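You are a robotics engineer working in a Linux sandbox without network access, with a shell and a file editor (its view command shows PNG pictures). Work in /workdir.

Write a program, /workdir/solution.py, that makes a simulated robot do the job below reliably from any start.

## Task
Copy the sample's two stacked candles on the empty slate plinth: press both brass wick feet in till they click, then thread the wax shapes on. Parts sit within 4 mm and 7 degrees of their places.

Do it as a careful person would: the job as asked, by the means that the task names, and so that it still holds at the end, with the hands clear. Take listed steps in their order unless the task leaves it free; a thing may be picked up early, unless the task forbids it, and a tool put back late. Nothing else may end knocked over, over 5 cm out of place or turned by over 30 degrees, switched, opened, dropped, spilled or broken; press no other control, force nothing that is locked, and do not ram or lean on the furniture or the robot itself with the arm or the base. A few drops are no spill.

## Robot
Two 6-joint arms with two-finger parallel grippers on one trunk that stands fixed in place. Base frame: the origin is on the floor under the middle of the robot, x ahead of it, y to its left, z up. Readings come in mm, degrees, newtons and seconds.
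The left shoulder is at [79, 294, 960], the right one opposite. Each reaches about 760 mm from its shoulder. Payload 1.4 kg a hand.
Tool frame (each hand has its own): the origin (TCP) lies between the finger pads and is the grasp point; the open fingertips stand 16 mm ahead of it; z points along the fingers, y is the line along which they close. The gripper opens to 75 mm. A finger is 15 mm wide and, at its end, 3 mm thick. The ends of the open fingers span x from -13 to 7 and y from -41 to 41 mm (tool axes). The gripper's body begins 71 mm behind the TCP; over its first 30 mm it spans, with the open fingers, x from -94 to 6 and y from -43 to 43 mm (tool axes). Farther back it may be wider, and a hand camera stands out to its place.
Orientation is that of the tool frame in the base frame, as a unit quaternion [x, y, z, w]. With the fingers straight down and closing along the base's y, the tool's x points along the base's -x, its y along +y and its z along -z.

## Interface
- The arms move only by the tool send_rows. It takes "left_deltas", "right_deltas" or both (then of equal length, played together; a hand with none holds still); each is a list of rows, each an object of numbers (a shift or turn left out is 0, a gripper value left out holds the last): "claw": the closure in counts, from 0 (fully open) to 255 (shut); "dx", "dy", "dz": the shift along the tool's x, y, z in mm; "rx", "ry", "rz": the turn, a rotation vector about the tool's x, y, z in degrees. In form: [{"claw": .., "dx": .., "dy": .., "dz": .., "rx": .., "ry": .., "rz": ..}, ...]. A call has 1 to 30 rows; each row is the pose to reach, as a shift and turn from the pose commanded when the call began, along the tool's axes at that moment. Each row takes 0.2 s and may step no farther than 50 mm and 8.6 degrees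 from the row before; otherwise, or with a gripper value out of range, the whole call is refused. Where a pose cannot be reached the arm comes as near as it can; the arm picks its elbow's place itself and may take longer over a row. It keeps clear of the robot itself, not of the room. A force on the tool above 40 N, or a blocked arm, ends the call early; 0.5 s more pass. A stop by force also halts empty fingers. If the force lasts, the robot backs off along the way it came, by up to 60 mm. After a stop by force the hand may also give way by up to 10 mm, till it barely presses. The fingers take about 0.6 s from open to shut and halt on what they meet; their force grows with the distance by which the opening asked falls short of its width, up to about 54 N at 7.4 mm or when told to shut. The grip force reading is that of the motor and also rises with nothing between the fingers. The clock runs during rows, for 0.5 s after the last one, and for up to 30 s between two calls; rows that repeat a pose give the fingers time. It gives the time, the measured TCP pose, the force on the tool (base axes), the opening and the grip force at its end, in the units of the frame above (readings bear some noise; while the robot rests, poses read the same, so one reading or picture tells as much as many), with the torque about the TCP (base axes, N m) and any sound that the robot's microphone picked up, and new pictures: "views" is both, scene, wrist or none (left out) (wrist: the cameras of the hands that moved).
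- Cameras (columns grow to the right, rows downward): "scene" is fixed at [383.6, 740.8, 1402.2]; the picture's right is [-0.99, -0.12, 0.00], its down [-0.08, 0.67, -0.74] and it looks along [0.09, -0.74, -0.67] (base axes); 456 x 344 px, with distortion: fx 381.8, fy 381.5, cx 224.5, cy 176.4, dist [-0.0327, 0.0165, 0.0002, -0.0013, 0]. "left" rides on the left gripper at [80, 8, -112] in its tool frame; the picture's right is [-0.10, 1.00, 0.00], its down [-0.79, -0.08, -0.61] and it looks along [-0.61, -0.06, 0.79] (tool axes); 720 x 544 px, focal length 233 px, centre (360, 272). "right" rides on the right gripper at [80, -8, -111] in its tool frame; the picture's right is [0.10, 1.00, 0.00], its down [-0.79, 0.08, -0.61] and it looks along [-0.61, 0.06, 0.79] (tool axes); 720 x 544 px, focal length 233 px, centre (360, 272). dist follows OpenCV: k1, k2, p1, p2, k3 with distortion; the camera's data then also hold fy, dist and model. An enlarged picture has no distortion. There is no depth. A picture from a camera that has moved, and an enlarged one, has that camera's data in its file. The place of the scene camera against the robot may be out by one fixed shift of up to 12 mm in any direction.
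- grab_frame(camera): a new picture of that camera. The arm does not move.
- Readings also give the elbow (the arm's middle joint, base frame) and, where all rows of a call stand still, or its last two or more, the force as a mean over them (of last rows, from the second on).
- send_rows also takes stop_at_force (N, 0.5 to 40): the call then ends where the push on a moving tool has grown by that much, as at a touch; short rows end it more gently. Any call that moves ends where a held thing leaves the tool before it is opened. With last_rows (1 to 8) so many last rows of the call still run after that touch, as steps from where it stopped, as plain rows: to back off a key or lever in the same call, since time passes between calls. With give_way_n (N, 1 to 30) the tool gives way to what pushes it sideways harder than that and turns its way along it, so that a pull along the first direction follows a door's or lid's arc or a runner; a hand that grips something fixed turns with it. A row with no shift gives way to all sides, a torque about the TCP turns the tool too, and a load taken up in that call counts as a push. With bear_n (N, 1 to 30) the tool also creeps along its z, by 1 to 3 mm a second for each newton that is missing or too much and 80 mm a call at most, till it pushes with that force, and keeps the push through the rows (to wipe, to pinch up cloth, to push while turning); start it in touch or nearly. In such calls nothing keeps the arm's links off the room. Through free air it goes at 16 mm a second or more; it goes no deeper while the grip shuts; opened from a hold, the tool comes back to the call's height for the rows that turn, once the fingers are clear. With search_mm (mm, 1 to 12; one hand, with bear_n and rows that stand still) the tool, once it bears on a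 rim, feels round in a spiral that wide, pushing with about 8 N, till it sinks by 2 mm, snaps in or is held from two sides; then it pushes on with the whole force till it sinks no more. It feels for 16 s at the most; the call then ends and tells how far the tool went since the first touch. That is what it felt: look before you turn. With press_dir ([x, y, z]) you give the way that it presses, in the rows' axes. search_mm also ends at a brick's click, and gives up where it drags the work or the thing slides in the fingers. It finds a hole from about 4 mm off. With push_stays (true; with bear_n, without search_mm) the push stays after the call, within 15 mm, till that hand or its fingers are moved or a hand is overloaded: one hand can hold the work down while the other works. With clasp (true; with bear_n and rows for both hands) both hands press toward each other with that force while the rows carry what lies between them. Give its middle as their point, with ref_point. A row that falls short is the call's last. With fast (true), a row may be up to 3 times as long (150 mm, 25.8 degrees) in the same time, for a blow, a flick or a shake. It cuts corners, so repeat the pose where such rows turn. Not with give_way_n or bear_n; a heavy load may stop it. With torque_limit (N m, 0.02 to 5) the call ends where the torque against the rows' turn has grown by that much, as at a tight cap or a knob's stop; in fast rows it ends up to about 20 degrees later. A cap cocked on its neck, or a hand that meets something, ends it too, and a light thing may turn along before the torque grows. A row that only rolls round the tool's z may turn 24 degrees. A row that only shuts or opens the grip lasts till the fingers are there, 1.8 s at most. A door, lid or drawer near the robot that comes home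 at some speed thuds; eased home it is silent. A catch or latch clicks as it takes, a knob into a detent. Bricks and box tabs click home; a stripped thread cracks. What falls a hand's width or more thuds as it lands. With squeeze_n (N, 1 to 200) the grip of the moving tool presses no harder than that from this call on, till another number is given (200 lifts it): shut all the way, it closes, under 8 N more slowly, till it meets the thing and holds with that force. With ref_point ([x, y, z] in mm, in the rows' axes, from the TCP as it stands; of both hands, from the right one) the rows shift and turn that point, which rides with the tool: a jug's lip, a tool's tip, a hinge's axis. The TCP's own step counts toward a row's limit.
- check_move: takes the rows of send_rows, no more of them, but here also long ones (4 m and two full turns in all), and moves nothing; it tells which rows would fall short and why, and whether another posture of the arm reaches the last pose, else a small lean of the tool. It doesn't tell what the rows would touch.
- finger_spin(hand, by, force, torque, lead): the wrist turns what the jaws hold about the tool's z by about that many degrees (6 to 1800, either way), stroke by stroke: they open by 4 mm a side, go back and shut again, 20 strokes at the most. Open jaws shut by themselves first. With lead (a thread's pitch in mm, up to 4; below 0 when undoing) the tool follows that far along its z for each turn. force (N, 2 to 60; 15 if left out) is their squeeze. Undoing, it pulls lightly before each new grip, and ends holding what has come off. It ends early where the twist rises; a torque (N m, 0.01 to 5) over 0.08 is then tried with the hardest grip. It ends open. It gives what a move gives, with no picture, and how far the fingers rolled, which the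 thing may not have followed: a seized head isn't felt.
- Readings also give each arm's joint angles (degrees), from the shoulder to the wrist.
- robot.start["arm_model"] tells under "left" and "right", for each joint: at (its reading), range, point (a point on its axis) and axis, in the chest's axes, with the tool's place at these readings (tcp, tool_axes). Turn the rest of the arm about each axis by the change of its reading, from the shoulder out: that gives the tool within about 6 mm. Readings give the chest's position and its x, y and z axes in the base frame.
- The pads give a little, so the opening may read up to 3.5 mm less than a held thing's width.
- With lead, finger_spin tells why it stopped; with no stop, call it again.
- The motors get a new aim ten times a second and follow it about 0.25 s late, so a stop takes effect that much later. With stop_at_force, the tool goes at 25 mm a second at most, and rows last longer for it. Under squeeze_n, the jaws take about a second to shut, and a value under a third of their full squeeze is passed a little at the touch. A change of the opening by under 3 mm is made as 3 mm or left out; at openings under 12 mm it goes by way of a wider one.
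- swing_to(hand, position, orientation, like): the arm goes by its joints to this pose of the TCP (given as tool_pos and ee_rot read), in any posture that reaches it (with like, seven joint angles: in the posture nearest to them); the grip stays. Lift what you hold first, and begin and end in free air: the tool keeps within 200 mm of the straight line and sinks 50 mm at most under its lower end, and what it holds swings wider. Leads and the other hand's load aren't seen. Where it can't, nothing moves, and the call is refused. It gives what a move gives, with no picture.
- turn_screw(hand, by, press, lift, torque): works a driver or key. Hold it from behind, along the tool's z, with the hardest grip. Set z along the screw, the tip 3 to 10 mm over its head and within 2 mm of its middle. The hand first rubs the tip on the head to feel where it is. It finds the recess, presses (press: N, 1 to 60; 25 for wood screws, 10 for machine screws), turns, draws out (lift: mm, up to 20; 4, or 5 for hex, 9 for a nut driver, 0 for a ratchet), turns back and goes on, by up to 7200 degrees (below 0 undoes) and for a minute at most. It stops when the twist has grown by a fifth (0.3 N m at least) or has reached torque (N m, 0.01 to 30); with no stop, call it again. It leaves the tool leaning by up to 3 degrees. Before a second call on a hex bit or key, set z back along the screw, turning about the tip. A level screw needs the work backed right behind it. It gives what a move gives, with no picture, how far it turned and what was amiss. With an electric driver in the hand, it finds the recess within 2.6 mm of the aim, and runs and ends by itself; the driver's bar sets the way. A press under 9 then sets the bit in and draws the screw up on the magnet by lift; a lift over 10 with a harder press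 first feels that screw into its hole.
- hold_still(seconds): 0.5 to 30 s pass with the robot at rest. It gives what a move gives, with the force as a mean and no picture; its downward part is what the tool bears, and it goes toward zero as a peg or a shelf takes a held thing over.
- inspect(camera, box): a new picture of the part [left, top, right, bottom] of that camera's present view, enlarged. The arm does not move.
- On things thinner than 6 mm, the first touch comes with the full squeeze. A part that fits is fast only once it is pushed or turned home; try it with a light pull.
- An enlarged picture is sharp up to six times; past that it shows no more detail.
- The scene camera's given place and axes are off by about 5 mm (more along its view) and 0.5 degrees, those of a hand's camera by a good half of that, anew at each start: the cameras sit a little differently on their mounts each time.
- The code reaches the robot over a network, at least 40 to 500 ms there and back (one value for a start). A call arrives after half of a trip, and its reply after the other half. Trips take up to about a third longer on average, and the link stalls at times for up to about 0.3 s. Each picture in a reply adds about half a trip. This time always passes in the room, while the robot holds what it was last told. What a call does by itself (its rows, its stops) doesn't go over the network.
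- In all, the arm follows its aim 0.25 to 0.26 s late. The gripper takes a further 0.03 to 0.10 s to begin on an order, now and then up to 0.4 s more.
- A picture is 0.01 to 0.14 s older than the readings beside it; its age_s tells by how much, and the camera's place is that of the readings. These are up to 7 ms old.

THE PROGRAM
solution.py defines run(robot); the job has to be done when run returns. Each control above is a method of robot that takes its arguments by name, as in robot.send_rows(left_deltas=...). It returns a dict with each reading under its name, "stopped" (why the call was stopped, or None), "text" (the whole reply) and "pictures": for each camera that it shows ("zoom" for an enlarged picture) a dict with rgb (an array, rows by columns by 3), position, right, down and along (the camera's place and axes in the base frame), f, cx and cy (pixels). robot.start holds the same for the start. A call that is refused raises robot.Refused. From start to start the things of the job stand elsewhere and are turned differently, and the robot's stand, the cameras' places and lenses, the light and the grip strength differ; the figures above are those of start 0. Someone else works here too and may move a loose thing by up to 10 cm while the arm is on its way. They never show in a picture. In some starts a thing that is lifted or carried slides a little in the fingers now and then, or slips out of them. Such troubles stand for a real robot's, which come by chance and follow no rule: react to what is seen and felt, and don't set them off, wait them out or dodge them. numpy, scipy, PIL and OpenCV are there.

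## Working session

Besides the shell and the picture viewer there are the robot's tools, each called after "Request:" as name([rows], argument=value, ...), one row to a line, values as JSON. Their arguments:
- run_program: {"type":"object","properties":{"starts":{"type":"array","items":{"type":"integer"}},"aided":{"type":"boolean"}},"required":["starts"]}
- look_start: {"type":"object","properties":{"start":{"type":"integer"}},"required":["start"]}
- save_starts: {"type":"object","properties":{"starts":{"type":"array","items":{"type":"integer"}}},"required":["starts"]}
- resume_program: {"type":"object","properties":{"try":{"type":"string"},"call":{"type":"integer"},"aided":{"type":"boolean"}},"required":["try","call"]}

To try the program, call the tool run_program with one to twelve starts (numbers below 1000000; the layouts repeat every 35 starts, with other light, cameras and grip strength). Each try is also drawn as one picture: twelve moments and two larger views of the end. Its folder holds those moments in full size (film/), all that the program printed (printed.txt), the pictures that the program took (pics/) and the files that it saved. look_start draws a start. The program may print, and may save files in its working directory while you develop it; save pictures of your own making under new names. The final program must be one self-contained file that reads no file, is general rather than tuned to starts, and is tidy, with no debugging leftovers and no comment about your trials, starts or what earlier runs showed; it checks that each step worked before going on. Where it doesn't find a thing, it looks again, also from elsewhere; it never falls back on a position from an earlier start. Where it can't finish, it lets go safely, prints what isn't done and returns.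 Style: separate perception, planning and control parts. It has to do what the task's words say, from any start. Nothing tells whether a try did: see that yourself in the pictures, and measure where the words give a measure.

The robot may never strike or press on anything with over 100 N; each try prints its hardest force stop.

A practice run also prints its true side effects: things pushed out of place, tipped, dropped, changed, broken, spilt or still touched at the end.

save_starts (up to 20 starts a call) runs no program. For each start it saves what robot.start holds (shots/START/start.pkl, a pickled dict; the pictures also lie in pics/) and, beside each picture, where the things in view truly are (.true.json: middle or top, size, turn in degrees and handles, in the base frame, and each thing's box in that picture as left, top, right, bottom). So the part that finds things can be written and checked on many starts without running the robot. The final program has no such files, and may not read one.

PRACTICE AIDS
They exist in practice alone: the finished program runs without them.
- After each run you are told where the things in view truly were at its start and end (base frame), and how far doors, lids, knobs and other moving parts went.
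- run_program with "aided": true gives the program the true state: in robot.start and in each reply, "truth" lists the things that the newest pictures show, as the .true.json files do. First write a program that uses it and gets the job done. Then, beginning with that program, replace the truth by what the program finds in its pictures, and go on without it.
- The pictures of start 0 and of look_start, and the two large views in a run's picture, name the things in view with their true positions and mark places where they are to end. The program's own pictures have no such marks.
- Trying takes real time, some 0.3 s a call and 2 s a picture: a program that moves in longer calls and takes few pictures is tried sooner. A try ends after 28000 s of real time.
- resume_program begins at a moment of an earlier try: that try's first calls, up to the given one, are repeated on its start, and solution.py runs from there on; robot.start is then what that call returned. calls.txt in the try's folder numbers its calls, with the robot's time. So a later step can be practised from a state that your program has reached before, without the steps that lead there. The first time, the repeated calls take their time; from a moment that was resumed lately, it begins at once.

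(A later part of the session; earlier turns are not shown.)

```bash
cd /workdir && cat src/j_job.py
```

```text
# ======================================================================================
# The job
# ======================================================================================

ATTEMPTS, TWISTS = 12, 4
PRESS_RAMP = np.array([0.3, 0.45, 0.6, 0.7, 0.8, 0.9, 1, 1, 1, 0.8, 0.6, 0.4, 0.2, 0, 0])
SEARCH_OFFSETS = ((0, 0), (-2.5, 0), (2.5, 0), (0, 2.5), (0, -2.5), (0, 0))
CREEP = 1.4  # how far a level hand gets ahead as it starts to bear on something
SLIDE_FORCE = 0.8  # N; a straight push keeps a shape from jamming on its wick
FLUTE_TOLERANCE = 3.0


class Job:
    """Leads one arm at a time through the steps, while the other one is parked."""

    def __init__(self, robot):
        self.scene = Scene({side: camera_mount(robot.start, side) for side in SIDES})
        self.planner = Planner(self.scene)
        self.ear = Ear()
        self.arms = {side: Arm(robot, side, self.scene.estimate, self.ear) for side in SIDES}
        self.arm = self.arms["left"]
        self.load = self.grip = None  # the part in the hand, and the TCP's pose in its frame

    # Moving and looking

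    def travel(self, side, pose, opening=None):
        """Bring a hand over everything to the place above a pose."""
        if side != self.arm.side:
            self.park()
            self.arm = self.arms[side]
        hang = self.grip[Z, 3] + self.load.height / 5 if self.load else 0.0
        self.arm.trim[:] = 0
        self.arm.follow(self.planner.route(side, self.arm.pose, pose, hang), opening=opening)

    def park(self):
        self.travel(self.arm.side, self.planner.posed(self.arm.side, PARKED))

    def visit(self, side, pose):
        """Bring a hand as near to a viewpoint as it gets."""
        with suppress(Setback):
            self.travel(side, pose)

    def look(self, thing=None, margin=30):
        """Update the scene from the working hand's camera. Tells whether a thing was seen."""
        box = self.arm.box_round(apply(thing.pose, thing.cloud), margin) if thing else FULL_BOX
        if self.load:
            self.load.pose = self.arm.pose @ invert(self.grip)
        return thing in self.scene.observe(self.arm.shot(box))

    def examine(self, part, spot):
        return self.scene.examine(self.arm.shot(self.arm.box_round([spot], 65)), part, spot)

    def flutes_at(self, pose):
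        shot = self.arm.shot(self.arm.box_round(apply(pose, ROSETTE.cloud), 25))
        return flute_turn(self.scene.view(shot), pose)

    def misturn(self, part):
        """How far a mounted rosette is turned from its seat, seen from here or from elsewhere."""
        for viewpoint in self.planner.broadsides(self.scene.plinth):
            error = self.flutes_at(self.scene.seat_pose(part))
            if error is not None:
                return error
            self.visit(*viewpoint)
            self.look(self.scene.plinth)
        raise Setback(f"the flutes of the {part.name} do not show")

    def find(self, thing):
        """Look for a missing thing from here, and then from one place after another."""
        tour = self.planner.tour(self.arm.side, thing)
        while thing.state == "missing":
            shot = self.arm.shot(FULL_BOX)
            self.scene.observe(shot)
            if thing.state != "missing" or thing.shape and any(
                    self.examine(thing, spot) for spot in self.scene.leads(shot, thing)):
                return
            viewpoint = next(tour, None)
            if viewpoint is None:
                raise Unfinished(f"the {thing.name} is nowhere to be seen")
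            self.visit(*viewpoint)

    def survey(self):
        """Map the table and calibrate both arms."""
        shots = []
        for side in ("right", "left"):
            calibrated = False
            for joints in SURVEY:
                self.visit(side, self.planner.posed(side, joints))
                shots.append(self.arm.shot())
                calibrated = calibrated or self.scene.calibrate_mount(shots[-1])
        self.scene.calibrate_arms(shots)
        for shot in shots:
            self.scene.observe(shot)

    def study(self, plinth):
        """Find out which way a plinth faces and, from the sample, where each part belongs."""
        scene = self.scene
        self.find(plinth)
        unread = plinth is scene.sample
        for viewpoint in self.planner.broadsides(plinth):
            if scene.plate_votes[plinth] >= CERTAIN and not unread:
                return
            self.visit(*viewpoint)
            self.look(plinth)
            if unread and scene.plate_votes[plinth] >= CERTAIN:
                box = self.arm.box_round(scene.sample_axes(), 35)
                unread = not scene.read_sample(self.arm.shot(box))
        if scene.plate_votes[plinth] < CERTAIN / 2 or unread:
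            raise Unfinished(f"the {plinth.name} cannot be made out")

    # Handling a part

    def take(self, part, stance):
        arm = self.arms[stance.side]
        state, middle, axis = part.state, part.middle, part.pose[:3, Z]

        def check_place(seen):
            if not seen:
                part.state = "missing"
            moved, tipped = norm(part.middle - middle), norm(part.pose[:3, Z] - axis)
            if part.state != state or moved > 12 or tipped > 0.5:
                raise Setback(f"the {part.name} is not where it was")

        self.travel(arm.side, self.planner.lookout(stance, part.position), open_width(part))
        self.look()
        check_place(state != "fallen" or self.examine(part, part.middle))
        self.travel(arm.side, stance.at(part.position, stance.high))
        arm.settle(stance.at(part.position, stance.high), pace=25, tolerance=5)
        arm.follow([stance.at(part.position, 35)], pace=20)
        check_place(state == "fallen" or self.look(part) or self.look(part, 90)
                    or past_shelf(arm.camera[:3, 3], part.position) < part.shape.radius / 2)
        arm.settle(stance.at(part.position, 12), tolerance=2)
        arm.settle(stance.at(part.position), pace=6, tolerance=1.3)
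        arm.close(part)
        self.load, self.grip, part.state = part, levelled(invert(part.pose) @ arm.pose), "held"
        self.check_load()
        lifted = shift(z=HOVER) @ arm.pose
        arm.follow([lifted, *self.planner.inland(arm.side, lifted, part, self.grip)], pace=12)
        self.check_load()

    def check_load(self):
        if not self.holding():
            raise Setback(f"the {self.load.name} is not in the hand")

    def holding(self):
        shape = self.load.shape
        if shape is FOOT:
            return 0.7 < self.arm.opening < 5
        return shape.radius < self.arm.opening < 2 * shape.radius + 3

    def check_grip(self, stance):
        """See how the part now sits in the hand, and suit a stance to that."""
        self.check_load()
        part, arm = self.load, self.arm
        places = np.vstack([apply(arm.pose @ invert(grip), part.cloud)
                            for grip in slid_grips(part, self.grip)])
        seen = self.scene.measure_grip(arm.shot(arm.box_round(places, 14)), part, self.grip)
        if seen is not None:
            stance.grip = self.grip = reconciled(self.grip, levelled(seen))

    def let_go(self, position, stance):
        """Open the hand over a place and rise; the part counts as missing until it is seen."""
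        part, self.load = self.load, None
        part.pose, part.state = shift(*position), "missing"
        self.arm.open(open_width(part))
        self.arm.follow([stance.at(position, stance.high)], pace=18)
        self.look(part, 60)

    def stance_at(self, site):
        stance = self.planner.stance(self.arm.side, self.grip, open_width(self.load), site)
        if stance is None:
            raise Setback(f"the hand cannot get there with the {self.load.name}")
        return stance

    def put_down(self, position, stance):
        self.travel(stance.side, stance.at(position, stance.high))
        with suppress(Blocked):
            self.check_grip(stance)
            self.arm.settle(stance.at(position, 30), pace=20, tolerance=2)
            self.check_grip(stance)
            self.arm.follow([stance.at(position, -2)], pace=4)
        self.let_go(position, stance)

    def bring_over_seat(self):
        """Carry the load to the plinth, which is checked on the way. Gives the stance there."""
        plinth, part = self.scene.plinth, self.load
        for _ in range(3):
            site = self.planner.seat_site(part)
            stance = self.stance_at(site)
            self.travel(stance.side, self.planner.lookout(stance, site.position))
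            self.check_grip(stance)
            if not self.look(plinth):
                self.look()
            self.check_plinth()
            if norm(self.scene.seat_of(part) - site.position) < 10:
                if part.shape is ROSETTE:
                    flutes = self.flutes_at(self.arm.pose @ invert(self.grip))
                    stance = self.planner.aligned(part, stance, flutes or 0.0)
                self.travel(stance.side, stance.at(site.position, stance.high))
                return stance
        raise Setback("the plinth keeps moving")

    def check_plinth(self, near=True):
        if self.scene.plinth.state == "missing" or not near:
            raise Setback("the plinth is not where it was")

    def poise(self, stance, rise, offset):
        """Hold the load exactly over its seat. Gives the hand's pose for the seat itself."""
        for _ in range(3):
            seat = self.scene.seat_of(self.load)
            hover = self.planner.reachable(stance.side, stance.at(seat, rise + 20))
            self.arm.follow([hover], pace=15)
            self.check_grip(stance)
            self.look(self.scene.plinth, 10)
            moved = norm(self.scene.seat_of(self.load) - seat)
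            self.check_plinth(moved < 20)
            if moved < 3:
                break
        aside = apply(stance.attitude, (offset[X] - CREEP * self.grip[X, Z], offset[Y], 0))
        seated = stance.at(self.scene.seat_of(self.load) + aside)
        self.arm.settle(shift(z=rise) @ seated, pace=8, tolerance=0.8)
        return seated

    def height_over(self, pose):
        return (self.arm.pose - pose)[Z, 3]

    def press_in(self, wick):
        """Set the held wick's foot into its socket and press it until it clicks."""
        stance, arm = self.bring_over_seat(), self.arm
        for offset in SEARCH_OFFSETS:
            seated = self.poise(stance, 7.5, offset)
            arm.push(shift(z=4) @ seated, (0, 1, 2, 3, 3))
            for radius in (1.5, 3, 4.5, 6):
                if self.height_over(seated) > 2.2:
                    arm.stir(shift(z=3) @ seated, radius, 3)
            if self.height_over(seated) < 2.2 and self.press(len(self.mounted_wicks()) + 1):
                return self.let_go(self.scene.seat_of(wick), stance)
        raise Setback("a wick's foot did not click in")

    def press(self, wanted):
        """Press down on a pinched wick, harder each time, until so many feet have clicked in."""
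        pose = self.arm.pose
        for force in PRESS_FORCES:
            with suppress(Setback):
                self.arm.push(pose, force * PRESS_RAMP)
            if self.ear.latched >= wanted:
                return True
        return False

    def mounted_wicks(self):
        return [wick for wick in self.scene.wicks if wick.state == "mounted"]

    def grasp_mounted(self, part, stance):
        self.travel(stance.side, self.planner.lookout(stance, part.position), open_width(part))
        self.look(self.scene.plinth)
        self.check_plinth()
        self.travel(stance.side, stance.at(part.position, stance.high))
        self.arm.settle(stance.at(part.position, stance.low), pace=8)
        self.arm.close(part)

    def refasten(self):
        """Press the mounted wicks in again if one of them was heard to come out."""
        wicks, hand = self.mounted_wicks(), self.arm.pose[:3, 3]
        for wick in 3 * sorted(wicks, key=lambda wick: norm(wick.position - hand)):
            if self.ear.latched >= len(wicks):
                return
            self.grasp_mounted(wick, self.planner.pinch(wick))
            self.press(len(wicks))
            self.arm.open(open_width(wick))
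        if self.ear.latched < len(wicks):
            raise Unfinished("a wick's foot does not stay in")

    def thread(self, part):
        """Lower the held shape onto its wick."""
        stance, arm = self.bring_over_seat(), self.arm
        tip = free_wick(part)
        for offset in SEARCH_OFFSETS:
            seated = self.poise(stance, tip + 3.5, offset)
            entered = shift(z=tip - 12) @ seated
            arm.follow([entered], pace=3)
            for radius in (2, 3):
                if self.height_over(entered) > 5:
                    arm.stir(entered, radius, SLIDE_FORCE / 2)
            if self.height_over(entered) < 5 and norm((arm.pose - seated)[:2, 3]) < 4.5:
                lowest = shift(z=max(tip - headroom(self.grip), 0) + 2) @ seated
                arm.follow([entered, lowest], pace=5, force=SLIDE_FORCE)
                return self.let_go(self.scene.seat_of(part), stance)
        raise Setback(f"the {part.name} did not go onto its wick")

    def twist(self, part, angle):
        """Turn a mounted shape on its wick."""
        stance = self.planner.twist(part, angle)
        self.grasp_mounted(part, stance)
        self.load, self.grip, part.state = part, stance.grip, "held"
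        steps = [replace(stance, attitude=turn(Z, step) @ stance.attitude)
                 for step in np.linspace(0, angle, 8)]
        self.arm.follow([step.at(part.position, stance.low) for step in steps])
        self.let_go(part.position, steps[-1])

    def recover(self):
        """Empty the hand: put its part down upright, or note that it has fallen out."""
        part = self.load
        if part is None:
            return
        self.arm.close(part)
        if self.holding():
            return self.put_down(*self.planner.resting_place(self.arm.side, part, self.grip))
        part.pose, part.state, self.load = shift(*self.arm.pose[:2, 3], TABLE), "missing", None
        self.arm.open(FULL_OPENING)

    def advance(self, part, stance, stop):
        """Take a part up and set it upright, pass it on by way of a stop, or put it on its seat."""
        fallen = part.state == "fallen"
        self.take(part, stance)
        if fallen:
            self.recover()
        elif stop is not None:
            self.put_down(stop, self.stance_at(self.planner.table_site(part, stop)))
        elif part.shape is FOOT:
            self.press_in(part)
        else:
            self.thread(part)

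    def mount(self, part):
        """Bring a part to its seat, and see it there."""
        viewpoints = self.planner.tour(self.arm.side, part)
        for _ in range(ATTEMPTS):
            try:
                self.recover()
                for thing in (self.scene.plinth, part, *self.scene.wicks, *self.scene.wax):
                    self.find(thing)
                self.refasten()
                if part.state == "mounted":
                    return
                stance, stop = self.planner.next_move(part)
                if stance is None:
                    self.visit(*next(viewpoints))
                    part.state = "missing"
                    raise Setback(f"no hand can take the {part.name} as it seems to lie")
                self.advance(part, stance, stop)
            except Setback as setback:
                print(f"Trying again: {setback}.")
        raise Unfinished(f"the {part.name} could not be brought to its place")

    def align(self, part):
        """See that a mounted rosette's flutes lie as in the sample, and turn it if they don't."""
        for _ in range(TWISTS):
            with suppress(Setback):
                error = self.misturn(part)
                if abs(error) < FLUTE_TOLERANCE:
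                    return
                self.twist(part, -error)
            self.mount(part)
        print(f"The {part.name} may not be turned as in the sample.")

    def work(self):
        self.survey()
        self.study(self.scene.sample)
        self.study(self.scene.plinth)
        for wick in self.scene.wicks:
            self.find(wick)
        self.planner.assign_sockets()
        for part in self.scene.wicks + sorted(self.scene.wax, key=lambda part: part.seat[Z]):
            self.mount(part)
            if part.shape is ROSETTE:
                self.align(part)

    def withdraw(self):
        """Put down what the hand may still hold, and bring it clear."""
        for _ in range(3):
            with suppress(Setback, Unfinished):
                self.recover()
                return self.park()


def run(robot):
    job = Job(robot)
    try:
        job.work()
    except (Setback, Unfinished) as reason:
        left = [part.name for part in job.scene.wicks + job.scene.wax if part.state != "mounted"]
        print(f"Not done, as {reason}. Not in place: {', '.join(left)}.")
    finally:
        job.withdraw()
```

```bash
cd /workdir && cat src/a_head.py src/e_scene.py
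```

```text
"""Copy the sample's two stacked candles onto the empty slate plinth.

The hand cameras find the parts by colour and outline. One Kalman filter keeps the
map of the table together with the errors of both arms, so that poses can be
planned and reached as they truly are. The order of the shapes is read from the
sample; both wicks are pressed in, and the shapes are then threaded on from the
bottom up. Lengths are in mm, angles in degrees.

Sections: geometry, the robot, the parts, perception, planning, control, the job.
"""

import math
from contextlib import suppress
from dataclasses import dataclass, replace
from functools import cache, cached_property
from itertools import islice, product, takewhile
from operator import itemgetter

import cv2
import numpy as np
from scipy.linalg import solve_triangular
from scipy.ndimage import gaussian_filter1d, maximum_filter1d
from scipy.spatial.transform import Rotation


class Setback(Exception):
    """A step did not work, but may be tried again."""


class Blocked(Setback):
    """The hand, or what it holds, has met something."""


class Unfinished(Exception):
    """The job cannot be finished."""


# ======================================================================================
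# Geometry: poses are 4 x 4 matrices
# ======================================================================================

X, Y, Z = 0, 1, 2
UP = np.array([0.0, 0.0, 1.0])


def shift(x=0.0, y=0.0, z=0.0):
    pose = np.eye(4)
    pose[:3, 3] = x, y, z
    return pose


def turn(axis, angle):
    cos, sin = math.cos(math.radians(angle)), math.sin(math.radians(angle))
    i, j = (axis + 1) % 3, (axis + 2) % 3
    pose = np.eye(4)
    pose[i, i], pose[i, j], pose[j, i], pose[j, j] = cos, -sin, sin, cos
    return pose


def invert(pose):
    inverse = np.eye(4)
    inverse[:3, :3] = pose[:3, :3].T
    inverse[:3, 3] = -pose[:3, 3] @ pose[:3, :3]
    return inverse


def apply(pose, points):
    return np.asarray(points) @ pose[:3, :3].T + pose[:3, 3]


def nudged(pose, step):
    """The pose shifted by step[:3] and turned about its origin by step[3:]."""
    moved = shift(*(pose[:3, 3] + step[:3]))
    moved[:3, :3] = cv2.Rodrigues(np.radians(step[3:]))[0] @ pose[:3, :3]
    return moved


def step_between(start, goal):
    """The step that nudges start onto goal."""
    rotation = Rotation.from_matrix(goal[:3, :3] @ start[:3, :3].T)
    return np.r_[goal[:3, 3] - start[:3, 3], rotation.as_rotvec(degrees=True)]


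def norm(vectors):
    return np.linalg.norm(vectors, axis=-1)


def unit(vectors):
    return vectors / np.maximum(norm(vectors), 1e-9)[..., None]


def lean_of(pose):
    """The angle between the pose's z axis and the vertical."""
    return math.degrees(math.acos(np.clip(pose[Z, Z], -1, 1)))


def heading_of(pose):
    return math.degrees(math.atan2(pose[Y, X], pose[X, X]))


def lattice(*axes):
    return np.array(list(product(*axes)), float)


# ======================================================================================
# Perception: the scene
# ======================================================================================

CELL = 5.0
GRID = np.stack(np.meshgrid(np.arange(170, 1000, CELL), np.arange(-750, 750, CELL), [TABLE],
                            indexing="ij"), axis=-1)[:, :, 0]
ON_TABLE = np.array([8, 8, 1.0, 0.3, 0.3, 0])  # how a standing part may differ from a guess
PLINTH_ON_TABLE = np.array([8, 8, 1.5, 0.4, 0.4, 4])
SEATED = np.array([2, 2, 1.5, 1.5, 1.5, 0])
ANY_WAY_UP = np.array([15, 15, 15, 6, 6, 6])
IN_HAND = np.array([3, 0.7, 3, 2, 8, 2])
CERTAIN = 1.5  # votes for the side that a name plate is on
FARTHEST_MOVE = 110.0  # of a thing that someone else shifts
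UNCALIBRATED = np.array([30, 30, 30, 4, 4, 0])
PLAIN_COLOURS = ("teal", "green", "pink", "purple", "blue", "orange")


def outline_of(thing):
    return silhouette(thing.cloud, 56 if thing.shape else 140)


def look_alikes(colour):
    """The shapes that come in a colour, or in one that is hard to tell from it."""
    if colour in ("yellow", "brass"):
        return [DISC, FOOT]
    return [shape for other, shape in WAX_SHAPES if other == colour]


def recognise(view, colour, spot, covered, spread):
    """The shape that stands at a patch of colour and its fit, or None twice."""
    fits = [(fit_outline(view, silhouette(shape.cloud, 56), shift(*spot[:2], TABLE), spread,
                         colour, covered, search=8), shape) for shape in look_alikes(colour)]
    if not all(fit for fit, _ in fits):
        return None, None
    (best, shape), *rivals = sorted(fits, key=lambda pair: pair[0].scatter)
    sure = (best.seen > 0.7 and best.support > 0.72
            and all(best.scatter < 0.75 * rival.scatter for rival, _ in rivals)
            and colour_share(view, apply(best.pose, shape.cloud), colour, covered) > 0.4)
    return (shape, best) if sure else (None, None)


def fit_any_way_up(view, part, spot):
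    """The best fit of a part that may have fallen over, with its middle in line with a spot."""
    outline, pixel = outline_of(part), view.project(spot)

    def ranked(guesses, search):
        fits = (fit_outline(view, outline, guess, ANY_WAY_UP, part.colour, search=search)
                for guess in guesses)
        possible = (fit for fit in fits
                    if fit and apply(fit.pose, UP * part.height)[Z] > TABLE - 25)
        return sorted(possible, key=lambda fit: (
            fit.scatter / view.scale(spot) - 0.1 * axis_evidence(view, part, fit.pose)))

    guesses = []
    for tilt in range(0, 91 if part.shape.reversible else 181, 15):
        count = max(round(24 * math.sin(math.radians(tilt))), 1)
        height = apply(resting(part, tilt), part.cloud)[:, Z].mean()
        place = view.on_level(pixel, TABLE + 5 + height)
        if place is not None:
            guesses += [shift(*place - UP * height) @ turn(Z, 360 * i / count) @ resting(part, tilt)
                        for i in range(count)]
    guesses = [fit.pose for fit in ranked(guesses, 10)[:12]]
    if part.state == "fallen":
        guesses.append(part.pose)
    return next(iter(ranked(guesses, 4)), None)


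def slid_grips(part, grip):
    """The grips that may come of a grip as the part slides down through the fingers."""
    farthest = max(part.height + 12 - grip[Z, 3], 1)
    return [shift(z=slide) @ grip for slide in np.arange(0, farthest, 9)]


def stands_free(view, shape, pose):
    """Whether bare wood shows nearly all round a part."""
    middle = shape.cloud.mean(axis=0)
    halo, _ = silhouette(middle + 1.45 * (shape.cloud - middle), 40)(view, pose)
    return view.coloured("wood", view.project(apply(pose, halo))).mean() > 0.85


def find_plinths(view, covered):
    """Fits of the plinths that show outside the covered pixels."""
    foot, top = (view.project(GRID + UP * height) for height in (2, PLINTH_SIZE[Z]))
    known = view.shows(foot, covered) & view.shows(top, covered) & (view.depth(GRID) > 30)
    slate = view.coloured("slate", foot) & view.coloured("slate", top)
    wood = view.coloured("wood", foot) | view.coloured("wood", top)
    evidence = (slate.astype(np.float32) - wood) * known
    cells = lattice(range(-26, 27), range(-26, 27), (0,)).reshape(53, 53, 3) * CELL
    headings, scores = range(0, 180, 4), []
    for heading in headings:
        beyond = (abs(apply(turn(Z, -heading), cells)) - PLINTH_SIZE / 2)[..., :2].max(axis=2)
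        inner, rim = beyond < 0, (beyond > 2) & (beyond < 16)
        scores.append(cv2.filter2D(evidence, -1, inner / inner.sum() - rim / rim.sum()))
    scores = np.array(scores)
    while scores.max() > 0.9:
        index, *cell = np.unravel_index(scores.argmax(), scores.shape)
        guess = shift(*GRID[tuple(cell)]) @ turn(Z, headings[index])
        scores[:, norm(GRID - guess[:3, 3]) < 100] = 0
        fit = fit_outline(view, silhouette(PLINTH_CLOUD, 140), guess, PLINTH_ON_TABLE,
                          "slate", covered, search=8)
        if fit and fit.seen > 0.55 and fit.support > 0.6:
            yield fit


def bears_candles(view, pose):
    """Whether wax shows over a plinth's sockets; None if they are out of sight."""
    pixels = view.project(apply(pose, lattice(SOCKETS, (-12, 0, 12), (22, 26, 30))))
    if not view.shows(pixels).all():
        return None
    bare = view.coloured("slate", pixels).mean()
    return None if 0.2 < bare < 0.7 else bare <= 0.2


def plate_evidence(view, pose, covered):
    """Above zero if a plinth's name plate is on its -y side, below if on the other."""
    facing = np.sign(apply(invert(pose), view.eye)[Y])
    side, heights = (facing * PLINTH_SIZE[Y] / 2,), (7, 10, 13)
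    middle = view.project(apply(pose, lattice(range(-30, 31, 5), side, heights)))
    ends = view.project(apply(pose, lattice((-70, -55, 55, 70), side, heights)))
    clear = view.shows(np.vstack([middle, ends]), covered).mean() > 0.9
    outside = abs(apply(invert(pose), view.eye)[Y]) - PLINTH_SIZE[Y] / 2
    width = 12 * view.scale(pose[:3, 3]) * outside / norm(view.eye - pose[:3, 3])
    if not clear or width < 3 or view.coloured("slate", ends).mean() < 0.7:
        return 0.0
    return facing * np.clip(4 * (view.coloured("slate", middle).mean() - 0.6), -1, 1)


def candle_scorer(view, foot):
    """A function that tells how many mm of a candle show the colours of a stack of parts."""
    toward = (view.eye - foot) * (1, 1, 0)
    distance, eye_height = norm(toward), view.eye[Z] - foot[Z]
    heights = np.arange(-40, 180)
    strip = np.linspace(-6, 6, 5)[:, None] * np.cross(UP, unit(toward))
    pixels = view.project(foot + heights[:, None, None] * UP + strip)
    sums = {colour: np.cumsum(view.coloured(IN_ANY_LIGHT.get(colour, colour), pixels).mean(axis=1))
            for colour, _ in WAX_SHAPES}

    def on_axis(shape, base, side):
        """The heights on the candle's axis that line up with a profile's near or far side."""
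        return [eye_height + (base + z - eye_height) * distance / (distance + side * radius)
                for radius, z in shape.profile]

    @cache
    def score(stack):
        bases = np.cumsum([0] + [part.shape.height for part in stack])
        borders = [min(on_axis(part.shape, base, -1)) for part, base in zip(stack, bases)]
        borders += [max(on_axis(part.shape, bases[-2], 1)) for part in stack[-1:]]
        return sum(np.ptp(np.interp(borders[i:i + 2], heights, sums[part.colour]))
                   for i, part in enumerate(stack))

    return score


def read_candles(view, pose, parts):
    """The stacks of parts that best explain the sample's colours, and the share they explain."""
    scorers = [candle_scorer(view, apply(pose, (x, 0, SOCKET_FLOOR + FOOT.height)))
               for x in SOCKETS]

    def matched(stacks):
        return sum(score(stack) for score, stack in zip(scorers, stacks))

    def length(stack):
        return sum(part.shape.height for part in stack)

    beam = [((), ())]
    for _ in parts:
        grown = {stacks for first, second in beam for part in set(parts) - {*first, *second}
                 for stacks in ((first + (part,), second), (first, second + (part,)))
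                 if max(map(length, stacks)) <= WICK_HEIGHT - FOOT.height}
        beam = sorted(grown, key=lambda stacks: length(sum(stacks, ())) - matched(stacks))[:300]
    return (beam[0], matched(beam[0]) / length(parts)) if beam else (None, 0.0)


class Scene:
    """What stands where, kept up to date from the hand cameras' shots."""

    def __init__(self, mounts):
        self.estimate = Estimate(mounts)
        self.wax = [Thing(f"{colour} {shape.name}", colour, shape) for colour, shape in WAX_SHAPES]
        self.wicks = [Thing("footed wick", "brass", FOOT) for _ in SOCKETS]
        self.plinth, self.sample = Thing("empty plinth", "slate"), Thing("sample", "slate")
        self.things = [self.sample, self.plinth, *self.wax, *self.wicks]
        self.wood = {side: 230 * WOOD for side in mounts}
        self.plate_votes = {self.plinth: 0.0, self.sample: 0.0}
        self.seen = np.zeros(GRID.shape[:2], bool)
        self.explained = np.zeros(GRID.shape[:2], bool)  # as bare table or a known thing

    def known(self, *states):
        return [t for t in self.things if t.pose is not None and t.state in states]

    def seat_of(self, part):
        return apply(self.plinth.pose, part.seat)

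    def seat_pose(self, part):
        return self.plinth.pose @ shift(*part.seat) @ turn(Z, part.seat_turn)

    def below(self, part):
        """The parts that belong under a part."""
        return [other for other in self.wicks + self.wax if other.seat is not None
                and other.seat[X] == part.seat[X] and other.seat[Z] < part.seat[Z]]

    def clutter(self):
        """The cells of the table on which something unknown stands."""
        unknown = (self.seen & ~self.explained).astype(np.uint8)
        return cv2.morphologyEx(unknown, cv2.MORPH_OPEN, np.ones((5, 5)))

    def from_edge(self, points):
        """How far points lie within the rim of the table, as far as that has been seen."""
        top = cv2.morphologyEx(self.explained.astype(np.uint8), cv2.MORPH_OPEN, np.ones((15, 15)))
        rim = cv2.convexHull(GRID[top > 0][:, :2].astype(np.float32))
        return np.array([cv2.pointPolygonTest(rim, (x, y), True) for x, y, _ in points])

    def view(self, shot):
        """The shot as a view from where its camera is thought to be."""
        wood = wood_colour(shot.picture["rgb"]) if shot.picture["f"] < 400 else None
        if wood is not None:
            self.wood[shot.side] = wood
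        view = View(shot.picture, self.wood[shot.side], self.estimate.shot_pose(shot))
        paint_hand(view, self.estimate.tool_pose(shot.side, shot.joints), shot.opening)
        return view

    def cover(self, view, thing=None, plinths=True):
        """The pixels in which something may hide a thing, or that anything known fills."""
        clouds = [apply(other.pose, other.cloud) for other in self.things
                  if other.state != "missing" and other is not thing and (plinths or other.shape)]
        if self.sample.pose is not None:
            column = DISC.cloud[::4] * (1.03, 1.03, WICK_HEIGHT / DISC.height)
            clouds += [apply(self.sample.pose @ shift(x, 0, SOCKET_FLOOR), column) for x in SOCKETS]
        far = norm((apply(thing.pose, thing.cloud) - view.eye)[:, :2]).max() if thing else np.inf
        mask = view.hand.copy()
        if view.eye[X] < SHELF[:, X].max():
            for y in range(-450, 450, 100):
                view.paint(mask, np.clip(SHELF, (100, y, 0), (np.inf, y + 100, np.inf)))
        for cloud in clouds:
            if norm((cloud - view.eye)[:, :2]).min() < far:
                view.paint(mask, cloud)
        return mask

    def calibrate_mount(self, shot):
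        """Find where the camera sits on its hand from a shot of the fingertips."""
        tool = self.estimate.tool_pose(shot.side, shot.joints)
        view = self.view(shot)
        view.hand = view.blank()
        fit = fit_fingertips(view, tool, shot.opening)
        if not fit or fit.support < 0.85:
            return False
        offset = self.estimate[shot.side][MOUNT][:3] - (invert(tool) @ fit.pose)[:3, 3]
        self.estimate.reset(shot.side, offset, 0.05, slice(MOUNT.start, MOUNT.start + 3))
        return True

    def calibrate_arms(self, shots):
        """Get a first estimate of the arms' errors from parts that colour alone tells apart."""
        for shot in shots:
            self.estimate.begin(shot)
            view, fits = self.view(shot), {}
            for part in (part for part in self.wax if part.colour in PLAIN_COLOURS):
                for spot in colour_spots(view, part.colour, view.hand):
                    shape, fit = recognise(view, part.colour, spot, view.hand, UNCALIBRATED)
                    if shape and stands_free(view, shape, fit.pose):
                        fits[part] = fit
                        if part.pose is None or norm(spot - part.position) > 100:
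                            self.estimate.place(part, fit.pose)
            self._update(shot, view, fits)

    def observe(self, shot):
        """Bring the scene up to date with a shot. Gives the standing things seen in it."""
        self.estimate.begin(shot)
        view, fits = self.view(shot), {}
        for thing in self.known("standing"):
            self._track(view, thing, fits)
        self._find_plinths(view, fits)
        self._find_parts(view, fits)
        self._update(shot, view, fits)
        self._find_seated(view)
        self._find_plates(view, fits)
        self._map_table(view, fits)
        return set(fits)

    def leads(self, shot, part):
        """The likeliest places in a shot at which a missing part may lie."""
        view = self.view(shot)
        last = view.eye if part.pose is None else part.position
        spots = colour_spots(view, part.colour, self.cover(view, plinths=False))
        return sorted(spots, key=lambda spot: norm(spot - last))[:3]

    def examine(self, shot, part, spot):
        """Find out from a close shot whether a part lies at a spot, and which way up."""
        view = self.view(shot)
        fit = fit_any_way_up(view, part, spot)
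        if not fit or min(fit.seen, fit.support) < 0.75:
            return False
        rise = footing(part.cloud, fit.pose)[Z] - TABLE
        share = colour_share(view, apply(fit.pose, part.cloud), part.colour, view.hand)
        if rise < -7 or share < 0.3:
            return False
        axis = part.pose[:3, Z] if part.state == "fallen" else UP
        part.pose, part.state = turned_to_hole(view, part.shape, fit.pose), "fallen"
        if part.shape.reversible and part.pose[:3, Z] @ (axis + UP) < 0:
            part.pose = part.pose @ shift(z=part.shape.height) @ turn(X, 180)
        if rise < 7 and lean_of(part.pose) < (20 if part.shape is BALL else 8):
            self.estimate.place(part, shift(*part.position))
        return True

    def measure_grip(self, shot, part, grip):
        """The TCP's pose in the frame of the part that it holds, or None if that does not show."""
        view, outline = self.view(shot), silhouette(part.cloud, 90)
        view.pose, view.hand = self.estimate.camera_pose(shot.side, np.eye(4)), view.blank()
        for grips, tilts, search in (([grip], (0,), 2.5),
                                     (slid_grips(part, grip), (-24, -12, 0, 12, 24), 8)):
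            guesses = [shift(*GRIP_POINT) @ turn(Y, tilt) @ shift(*-GRIP_POINT) @ invert(slid)
                       for slid, tilt in product(grips, tilts)]
            fit = best_fit(fit_outline(view, outline, guess, IN_HAND, part.colour, search=search)
                           for guess in guesses)
            if fit and fit.support > 0.72:
                return invert(turned_to_hole(view, part.shape, fit.pose))
        return None

    def sample_axes(self):
        """Points along the wicks of the sample."""
        return apply(self.sample.pose, lattice(SOCKETS, (0,), range(20, 150, 10)))

    def read_sample(self, shot):
        """Give each part its seat, if the shot shows the sample's candles side by side."""
        view = self.view(shot)
        along, across, up = abs(apply(invert(self.sample.pose), view.eye))
        if across < 0.8 * max(along, up) or not view.shows(view.project(self.sample_axes())).all():
            return False
        stacks, share = read_candles(view, self.sample.pose, self.wax)
        if share < 0.75:
            return False
        for x, stack in zip(SOCKETS, stacks):
            height = SOCKET_FLOOR + FOOT.height
            for part in stack:
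                part.seat = np.array([x, 0, height])
                height += part.shape.height
                if part.shape is ROSETTE:
                    part.seat_turn = flute_turn(view, self.sample.pose @ shift(*part.seat)) or 0.0
        return True

    def _update(self, shot, view, fits):
        self.estimate.update(shot, view, fits)
        for thing in self.known("standing"):
            thing.pose = self.estimate.pose_of(thing)
        for part in self.known("mounted"):
            part.pose = shift(*self.seat_of(part))

    def _track(self, view, thing, fits):
        """Look for a thing where it was; it is missing if that place shows well without it."""
        placed = apply(thing.pose, thing.cloud)
        if not view.shows(view.project(placed)).any() or not view.overlooks(thing.position, 3.5):
            return
        covered = self.cover(view, thing)
        spread = ON_TABLE if thing.shape else PLINTH_ON_TABLE
        fit = best_fit(fit_outline(view, outline_of(thing), thing.pose, spread, thing.colour,
                                   covered, search) for search in (1.5, 4))
        if not fit:
            return
        share = colour_share(view, apply(fit.pose, thing.cloud), thing.colour, covered)
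        if fit.support > 0.68 and share > 0.15 and fit.seen > (0.5 if thing.shape else 0.25):
            fits[thing] = fit
        elif fit.seen > 0.6 and fit.support < (0.7 if share < 0.05 else 0.45):
            thing.state = "missing"

    def _find_plinths(self, view, fits):
        """Look for missing plinths; where they were tells them apart, or else what they bear."""
        wanted = {self.plinth, self.sample} - set(self.known("standing"))
        for fit in find_plinths(view, self.cover(view)) if wanted else ():
            moves = {thing: norm((fit.pose - thing.pose)[:3, 3])
                     for thing in (self.plinth, self.sample) if thing.pose is not None}
            thing = min(moves, key=moves.get, default=None)
            if thing is None or moves[thing] > FARTHEST_MOVE:
                candles = bears_candles(view, fit.pose) if fit.seen > 0.75 else None
                thing = {True: self.sample, False: self.plinth}.get(candles)
            if thing in wanted:
                if thing.pose is not None and thing.pose[:3, X] @ fit.pose[:3, X] < 0:
                    fit.pose, fit.points = fit.pose @ turn(Z, 180), fit.points * (-1, -1, 1)
                self.estimate.place(thing, fit.pose)
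                fits[thing] = fit

    def _find_parts(self, view, fits):
        """Look for parts not yet seen in the patches of colour that nothing known accounts for."""
        covered = self.cover(view)
        for part in (part for part in self.wax + self.wicks if part.pose is None):
            for spot in colour_spots(view, part.colour, covered):
                shape, fit = recognise(view, part.colour, spot, covered, ON_TABLE)
                if shape is part.shape:
                    self.estimate.place(part, fit.pose)
                    view.paint(covered, apply(part.pose, part.cloud))
                    fits[part] = fit
                    break

    def _find_seated(self, view):
        """Look for missing parts on top of the candles."""
        for part in self.known("missing"):
            if part.seat is None or any(other.state != "mounted" for other in self.below(part)):
                continue
            pose = shift(*self.seat_of(part))
            cloud = FOOT_TOP if part.shape is FOOT else part.cloud
            fit = fit_outline(view, silhouette(cloud, 56), pose, SEATED, part.colour, search=2)
            if (fit and fit.seen > 0.5 and fit.support > 0.6
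                    and norm((fit.pose - pose)[:3, 3]) < 4 and lean_of(fit.pose) < 7
                    and colour_share(view, apply(pose, cloud), part.colour, view.hand) > 0.3):
                part.pose, part.state = pose, "mounted"

    def _find_plates(self, view, fits):
        """Turn each plinth's frame so that its name plate faces -y, until that is certain."""
        for plinth in self.plate_votes.keys() & fits.keys():
            if self.plate_votes[plinth] < CERTAIN:
                votes = self.plate_votes[plinth] + plate_evidence(
                    view, plinth.pose, self.cover(view, plinth))
                if votes < 0:
                    self.estimate.reverse(plinth)
                self.plate_votes[plinth] = abs(votes)

    def _map_table(self, view, fits):
        pixels = view.project(GRID)
        seen = view.overlooks(GRID, 2.5) & view.shows(pixels, self.cover(view))
        self.seen |= seen
        self.explained |= seen & view.coloured("wood", pixels)
        for thing in fits:
            local = abs(apply(invert(thing.pose), GRID))
            self.explained |= (local < thing.cloud.max(axis=0) + 12).all(axis=2)
```

```bash
cd /workdir && cat src/c_vision.py; cat dev/rp.py
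```

```text
# ======================================================================================
# Perception: measuring in one picture
# ======================================================================================


def wood_colour(rgb):
    """The table top's colour in a picture, or None if too little of it shows."""
    pixels = rgb[::4, ::4].astype(np.float32)
    hue, saturation, value = cv2.split(cv2.cvtColor(pixels / 255, cv2.COLOR_RGB2HSV))
    wood = (hue > 18) & (hue < 55) & (saturation > 0.2) & (saturation < 0.6) & (value > 0.3)
    return np.median(pixels[wood], axis=0) if wood.mean() > 0.15 else None


class View:
    """A colour-balanced picture with its lens and its camera's pose."""

    def __init__(self, picture, wood, pose):
        self.image = picture["rgb"].astype(np.float32) * (WOOD / wood)
        self.focal = picture["f"]
        self.centre = np.array([picture["cx"], picture["cy"]]) - 0.5
        self.pose = pose
        self.hand = self.blank()  # the pixels that the camera's own hand covers

    @property
    def eye(self):
        return self.pose[:3, 3]

    @cached_property
    def hsv(self):
        return cv2.cvtColor(cv2.GaussianBlur(self.image, (0, 0), 0.9), cv2.COLOR_RGB2HSV)

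    def blank(self):
        return np.zeros(self.image.shape[:2], np.uint8)

    def depth(self, points):
        return (points - self.eye) @ self.pose[:3, Z]

    def scale(self, point):
        """Pixels per mm at a point."""
        return self.focal / max(self.depth(point), 20.0)

    def overlooks(self, points, slant):
        """Which points are near, or at most slant times as far off as they lie below."""
        farthest = np.maximum(slant * (self.eye[Z] - points[..., Z]), 220)
        return (self.depth(points) > 30) & (norm(points - self.eye) < farthest)

    def project(self, points):
        local = (points - self.eye) @ self.pose[:3, :3]
        return local[..., :2] / np.maximum(local[..., 2:], 1.0) * self.focal + self.centre

    def on_level(self, pixel, height):
        """Where the ray through a pixel comes down to a height, or None."""
        ray = self.pose[:3, :3] @ np.r_[(pixel - self.centre) / self.focal, 1]
        return self.eye + ray * (height - self.eye[Z]) / ray[Z] if ray[Z] < -0.1 else None

    def slopes(self, points, normals):
        """Pixels that points move along their normals, per mm that they move in space."""
        local = (points - self.eye) @ self.pose[:3, :3]
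        depth = np.maximum(local[:, 2:], 1.0)
        inward = (normals * local[:, :2]).sum(axis=1, keepdims=True) / depth
        return np.hstack([normals, -inward]) * self.focal / depth @ self.pose[:3, :3].T

    def sample(self, pixels, layer=None, method=cv2.INTER_LINEAR):
        layer = self.image if layer is None else layer
        grid = np.clip(pixels, -9, 9999).astype(np.float32).reshape(len(pixels), -1, 2)
        values = cv2.remap(layer, grid, None, method, borderMode=cv2.BORDER_REPLICATE)
        return values.reshape(pixels.shape[:-1] + layer.shape[2:])

    def shows(self, pixels, covered=None):
        """Which pixels lie in the picture and are not covered."""
        covered = self.hand if covered is None else covered
        inside = ((pixels > 3) & (pixels < np.array(covered.shape[::-1]) - 4)).all(axis=-1)
        return inside & (self.sample(pixels, covered, cv2.INTER_NEAREST) == 0)

    def coloured(self, colour, pixels=None):
        """Which of the pixels, or of the whole picture, have a named colour."""
        hsv = self.hsv if pixels is None else self.sample(pixels, self.hsv, cv2.INTER_NEAREST)
        (first, last), (dull, vivid), (dark, light) = COLOURS[colour]
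        hue, saturation, value = np.moveaxis(hsv, -1, 0)
        return (((hue - first) % 360 <= last - first) & (saturation >= dull)
                & (saturation <= vivid) & (value >= dark) & (value <= light))

    def paint(self, mask, points, margin=2):
        """Add the silhouette of a convex cloud to a mask."""
        if self.depth(points).max() > 10:
            pixels = np.clip(self.project(points), -20000, 20000)
            hull = cv2.convexHull(np.round(pixels).astype(np.int32))
            cv2.fillConvexPoly(mask, hull, 1)
            if margin:
                cv2.polylines(mask, [hull], True, 1, 2 * margin)
        return mask


@dataclass
class Fit:
    """An outline fitted to a picture."""

    pose: np.ndarray
    points: np.ndarray  # on the outline, in the thing's own frame
    pixels: np.ndarray  # the edges found for them
    normals: np.ndarray
    seen: float  # the share of the outline that is in view
    support: float  # the share of that which lies on an edge
    scatter: float  # how far the edges lie from the outline, in pixels


def silhouette(cloud, count):
    """The outline of a convex cloud, as a function of the view and the cloud's pose."""

    def outline(view, pose):
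        pixels = view.project(apply(pose, cloud))
        first = cv2.convexHull(pixels.astype(np.float32), returnPoints=False)[:, 0]
        second = np.roll(first, -1)
        rays = unit(apply(pose, cloud[first]) - view.eye)
        ends = np.r_[0, np.cumsum(norm(np.roll(rays, -1, axis=0) - rays))]
        along = np.interp((np.arange(count) + 0.5) / count * ends[-1], ends, range(len(ends)))
        first, second = first[along.astype(int)], second[along.astype(int)]
        points = cloud[first] + (cloud[second] - cloud[first]) * (along % 1)[:, None]
        return points, unit(pixels[second] - pixels[first])[:, ::-1] * (1, -1)

    return outline


def wireframe(edges, count):
    """The outline made of given straight edges, with count points on each."""
    shares = ((np.arange(count) + 0.5) / count)[:, None, None]
    points = (edges[:, 0] * (1 - shares) + edges[:, 1] * shares).reshape(-1, 3)
    ahead = points + 0.1 * np.tile(unit(edges[:, 1] - edges[:, 0]), (count, 1))

    def outline(view, pose):
        along = view.project(apply(pose, ahead)) - view.project(apply(pose, points))
        return points, unit(along)[:, ::-1] * (1, -1)

    return outline


def edge_profiles(view, pixels, normals, reach, colour):
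    """Offsets along the normals, the contrast at each, and its merit as a colour's border."""
    offsets = np.arange(-math.ceil(reach) - 4, math.ceil(reach) + 4.1, 0.5)
    grid = pixels[:, None] + normals[:, None] * offsets[:, None]
    across = (normals[:, ::-1] * (1, -1))[:, None]
    values = np.mean([view.sample(grid + k * across) for k in (-1.2, 0, 1.2)], axis=0)
    change = 2 * gaussian_filter1d(values, 1.5, axis=1, order=1)
    grey = change.mean(axis=2, keepdims=True)
    contrast = np.hypot(grey[..., 0], 1.5 * norm(change - grey))
    merit = contrast**2 / (contrast**2 + 0.02**2)
    if colour:
        inside = view.coloured(colour, grid).astype(float)
        merit *= 0.6 + 0.2 * np.roll(inside, 5, axis=1) - 0.4 * np.roll(inside, -5, axis=1)
    return offsets, contrast, merit


def nearest_edges(profiles, expected, reach):
    """For each profile, the offset of the best edge near the expected one, if there is any."""
    offsets, contrast, merit = profiles
    before, middle, after = contrast[:, :-2], contrast[:, 1:-1], contrast[:, 2:]
    distance = (offsets[1:-1] - np.reshape(expected, (-1, 1))) / reach
    peaks = (middle >= before) & (middle > after) & (middle > 0.01) & (abs(distance) < 1.3)
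    score = peaks * merit[:, 1:-1] * np.exp(-distance**2)
    best = np.arange(len(score)), score.argmax(axis=1)
    curve = np.minimum(before[best] - 2 * middle[best] + after[best], -1e-9)
    return offsets[best[1] + 1] + 0.25 * (before[best] - after[best]) / curve, score[best] > 0


def best_slide(profiles, normals, visible, reach, swell):
    """The offsets by which an outline, slid and swollen as a whole, meets most edges."""
    offsets, _, merit = profiles
    steps = np.linspace(-reach, reach, 15)
    slides = lattice(steps, steps, np.linspace(-swell, swell, 5))
    moves = slides[:, :2] @ normals.T + slides[:, 2:]
    columns = np.clip(np.round(2 * (moves - offsets[0])).astype(int), 0, len(offsets) - 1)
    merit = maximum_filter1d(merit, 1 + 2 * round(reach / 7), axis=1) * visible[:, None]
    totals = merit[np.arange(len(normals)), columns].sum(axis=1)
    return moves[np.argmax(totals * (1 - 0.05 * (norm(slides) / reach)**2))]


def fit_outline(view, outline, guess, spread, colour=None, covered=None, search=4.0):
    """Fit a pose, which may differ from guess by about spread, to the picture's edges.

    Edges are sought up to search mm from the guess. Gives None if too little shows.
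    """
    if view.depth(guess[:3, 3]) < 30:
        return None
    scale = view.scale(guess[:3, 3])
    reach, tolerance = max(search * scale, 2.5), max(0.35 * scale, 0.7)
    step, pose = np.zeros(6), guess
    for width in (reach, reach / 3, 0, 0):
        points, normals = outline(view, pose)
        placed = apply(pose, points)
        pixels = view.project(placed)
        visible = view.shows(pixels, covered) & (view.depth(placed) > 20)
        if visible.sum() < 12:
            return None
        profiles = edge_profiles(view, pixels, normals, 1.3 * width + 2 * tolerance, colour)
        expected = best_slide(profiles, normals, visible, width, width / 4) if width else 0.0
        offsets, found = nearest_edges(profiles, expected, 2 * tolerance + width / 7)
        found &= visible
        offsets = np.where(found, offsets, 0.0)
        slopes = view.slopes(placed, normals)
        jacobian = np.hstack([slopes, np.radians(np.cross(placed - pose[:3, 3], slopes))])
        stiffness, errors = 1 / np.maximum(spread, 1e-3)**2, offsets - expected
        for _ in range(4):
            weights = found * 4 / (tolerance**2 + 2 * errors**2)
            change = np.linalg.solve(jacobian.T * weights @ jacobian + np.diag(stiffness),
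                                     jacobian.T * weights @ offsets - stiffness * step)
            errors = offsets - jacobian @ change
        step = step + change
        pose = nudged(guess, step)
    good = found & (abs(errors) < 1.3 * tolerance)
    scatter = np.minimum(np.where(found, abs(errors), np.inf), 2 * tolerance)[visible].mean()
    return Fit(pose, points[good], (pixels + normals * offsets[:, None])[good], normals[good],
               visible.mean(), good.sum() / visible.sum(), scatter)


def best_fit(fits):
    return min(filter(None, fits), key=lambda fit: fit.scatter, default=None)


def both_fingers(points, opening):
    """Points of one finger, y counted from its pad, put on each of the two fingers."""
    points = points + (0, opening / 2, 0)
    return points, points * (1, -1, 1)


def paint_hand(view, tool, opening):
    """Mark the pixels that the camera's own gripper covers."""
    tip = np.vstack([lattice((7, -7), (-0.5, 4), (14,)), lattice((7, -30), (-0.5, 8), (-12,))])
    root = np.vstack([tip[4:], lattice((7, -90), (-0.5,), (-68,)), [(7, 34, -56), (7, 34, -70)]])
    body = lattice((7, -60), (-55, 55), (-61, -130))
    for cloud in (*both_fingers(tip, opening), *both_fingers(root, opening), body):
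        view.paint(view.hand, apply(tool, cloud))


def fit_fingertips(view, tool, opening):
    """Fit the tool's position to the fingertips in its own camera's picture."""
    outline = wireframe(np.vstack(both_fingers(FINGERTIP_EDGES, opening)), 8)
    return best_fit(fit_outline(view, outline, shift(*(view.pose[:3, Z] * depth)) @ tool,
                                np.array([6, 6, 6, 0, 0, 0]), search=8) for depth in (-6, 0, 6))


def colour_share(view, cloud, colour, covered):
    """The share of a cloud's uncovered silhouette that has a colour."""
    points = cloud[::max(len(cloud) // 50, 1) | 1]
    middle = cloud.mean(axis=0)
    pixels = view.project(np.vstack([middle + k * (points - middle) for k in (0.4, 0.6, 0.8)]))
    visible = view.shows(pixels, covered)
    matching = view.coloured(IN_ANY_LIGHT.get(colour, colour), pixels)
    return (matching & visible).sum() / max(visible.sum(), 1)


def hole_darkness(view, shape, pose, axes):
    """How much darker than its rim a shape's hole is, for some axes through the shape's middle."""
    faces = apply(pose, UP * shape.height / 2) + axes[:, None] * shape.height / 2
    aside = unit(np.cross(axes[:, None], faces - view.eye))
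    angles = np.linspace(0, math.tau, 12, endpoint=False)[:, None]
    ring = np.cos(angles) * aside + np.sin(angles) * np.cross(axes[:, None], aside)
    hole, rim = (view.sample(view.project(faces + points)).max(axis=2)
                 for points in (1.5 * ring - 1.2 * axes[:, None], 5.5 * ring))
    return 1 - hole.mean(axis=1) / np.median(rim, axis=1)


def axis_evidence(view, part, pose):
    """How plainly, from 0 to 1, a part's hole or wick shows where a pose puts it."""
    sight = unit(pose[:3, 3] - view.eye)
    aside = unit(np.cross(pose[:3, Z], sight))
    if part.shape is FOOT:
        lengths = np.arange(8, 50, 3)[:, None]
        lines = [apply(pose, UP * (FOOT.height + lengths)) + aside * (offset + slant * lengths)
                 for offset, slant in product((-1, 0, 1), np.linspace(-0.12, 0.12, 9))]
        left, middle, right = (view.sample(view.project(np.array(lines) + aside * step))
                               for step in (-3, 0, 3))
        ridge = np.sqrt(np.maximum(((middle - left) * (middle - right)).sum(axis=2), 0))
        return min(np.median(ridge, axis=1).max() / 0.08, 1)
    axis = -np.sign(pose[:3, Z] @ sight) * pose[:3, Z]
    return np.clip(2.5 * hole_darkness(view, part.shape, pose, axis[None])[0], 0, 1)


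def turned_to_hole(view, shape, pose):
    """A fitted pose, with the axis put through the hole where the outline is a plain circle."""
    middle = apply(pose, UP * shape.height / 2)
    sight = unit(view.eye - middle)
    if shape is not BALL or abs(pose[:3, Z] @ sight) < 0.53:
        return pose
    aside, offsets = unit(np.cross(sight, view.pose[:3, Y])), np.linspace(-0.87, 0.87, 70)
    across = lattice(offsets, offsets) @ (aside, np.cross(sight, aside))
    across = across[norm(across) < offsets[-1]]
    axes = across + np.sqrt(1 - norm(across)**2)[:, None] * sight
    darkness = hole_darkness(view, shape, pose, axes)
    if darkness.max() < 0.3:
        return pose
    axis = unit(np.maximum(darkness - 0.7 * darkness.max(), 0) @ axes)
    axis *= np.sign(pose[:3, Z] @ sight)
    angle = math.degrees(math.acos(min(pose[:3, Z] @ axis, 1)))
    return nudged(pose, np.r_[(pose[:3, Z] - axis) * shape.height / 2,
                              angle * unit(np.cross(pose[:3, Z], axis))])


def flute_edges(eye):
    """The rims and grooves of a rosette that show from a place in its own frame."""
    angles = np.linspace(0, math.tau, 4 * FLUTES, endpoint=False)
    outward = np.c_[np.cos(angles), np.sin(angles), 0 * angles]
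    dents = FLUTE_DEPTH * (1 - abs(np.cos(FLUTES * angles / 2)))[:, None]
    _, low, high, top = (outward * (radius - dents) + UP * z for radius, z in ROSETTE.profile)
    facing = (unit(eye - low) * outward).sum(axis=1) > 0.25
    grooves = np.linspace(low, high, 5, axis=1)[2::4][facing[2::4]]
    low, high, top = (np.stack([rim, np.roll(rim, 1, axis=0)], axis=1) for rim in (low, high, top))
    return np.vstack([low[facing], high[facing], top, *(grooves[:, i:i + 2] for i in range(4))])


def flute_turn(view, pose):
    """How far the rosette at a pose is turned about its axis, or None if that does not show."""
    guesses = [pose @ turn(Z, FLUTE_PITCH * i / 5) for i in range(5)]
    fit = best_fit(fit_outline(view, wireframe(flute_edges(apply(invert(guess), view.eye)), 2),
                               guess, np.array([1.5, 1.5, 1.5, 1, 1, 4]), search=1.5)
                   for guess in guesses)
    if not fit or min(fit.seen, fit.support) < 0.5:
        return None
    return math.remainder(heading_of(invert(pose) @ fit.pose), FLUTE_PITCH)


def colour_spots(view, colour, covered):
    """Places on the table where the picture shows a part-sized patch of a colour."""
    mask = (view.coloured(colour) & (covered == 0)).astype(np.uint8)
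    mask = cv2.morphologyEx(mask, cv2.MORPH_OPEN, np.ones((3, 3)))
    mask = cv2.morphologyEx(mask, cv2.MORPH_CLOSE, np.ones((5, 5)))
    _, _, stats, centres = cv2.connectedComponentsWithStats(mask)
    for area, centre in zip(stats[1:, cv2.CC_STAT_AREA], centres[1:]):
        spot = view.on_level(centre, TABLE + 10)
        if (spot is not None and view.overlooks(spot, 2.2)
                and area > 50 and 250 < area / view.scale(spot)**2 < 6000):
            yield spot


from sol import *
import pickle,glob,os,sys
from vz import *
from mont import mont
from functools import lru_cache
def rdir(r):
    a,_,b=str(r).partition('.');return glob.glob(f'/workdir/runs/{int(a):03d}_start{b or "*"}')[0]
@lru_cache(2)
def snaps(r): return pickle.load(open(rdir(r)+'/snaps.pkl','rb'))
@lru_cache(9)
def pics(r):
    ns=[int(l.split()[0]) for l in open(rdir(r)+'/calls.txt') if 'inspect' in l];fs=sorted(glob.glob(rdir(r)+'/pics/*_zoom.png'),key=lambda f:int(os.path.basename(f).split('_')[0]))
    return dict(zip(ns,fs))
def load(r,n,kind=None):
    S=snaps(r);d=next(v for k,v in S.items() if k[0]==n and kind in (None,k[1]));s=pickle.loads(d['state'])
    sc=Scene(s['mounts']);e=sc.estimate;key=lambda k:k if isinstance(k,str) else sc.things[k]
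    e.slots={key(k):v for k,v in s['slots'].items()};e.mean,e.covariance,e.last_eye=s['mean'],s['cov'],s['eye'];sc.wood=s['wood']
    sc.plate_votes={key(k):v for k,v in s['votes'].items()}
    sc.seen,sc.explained=(np.unpackbits(s[k])[:sc.seen.size].reshape(sc.seen.shape).astype(bool) for k in ('seen','expl'))
    for t,v in zip(sc.things,s['things']): t.pose,t.state,t.seat=v[:3]
    rgb=cv2.imread(pics(r)[n])[...,::-1].copy()
    sh=Shot(d['side'],d['joints'],d['opening'],dict(d['pic'],rgb=rgb));sh.truth=d['truth'];sh.n=n
    return sc,sh,[sc.things[a] if isinstance(a,int) else a for a in d['args']]
def outl(v,cloud,pose,n=90): return apply(pose,silhouette(cloud,n)(v,pose)[0])
```

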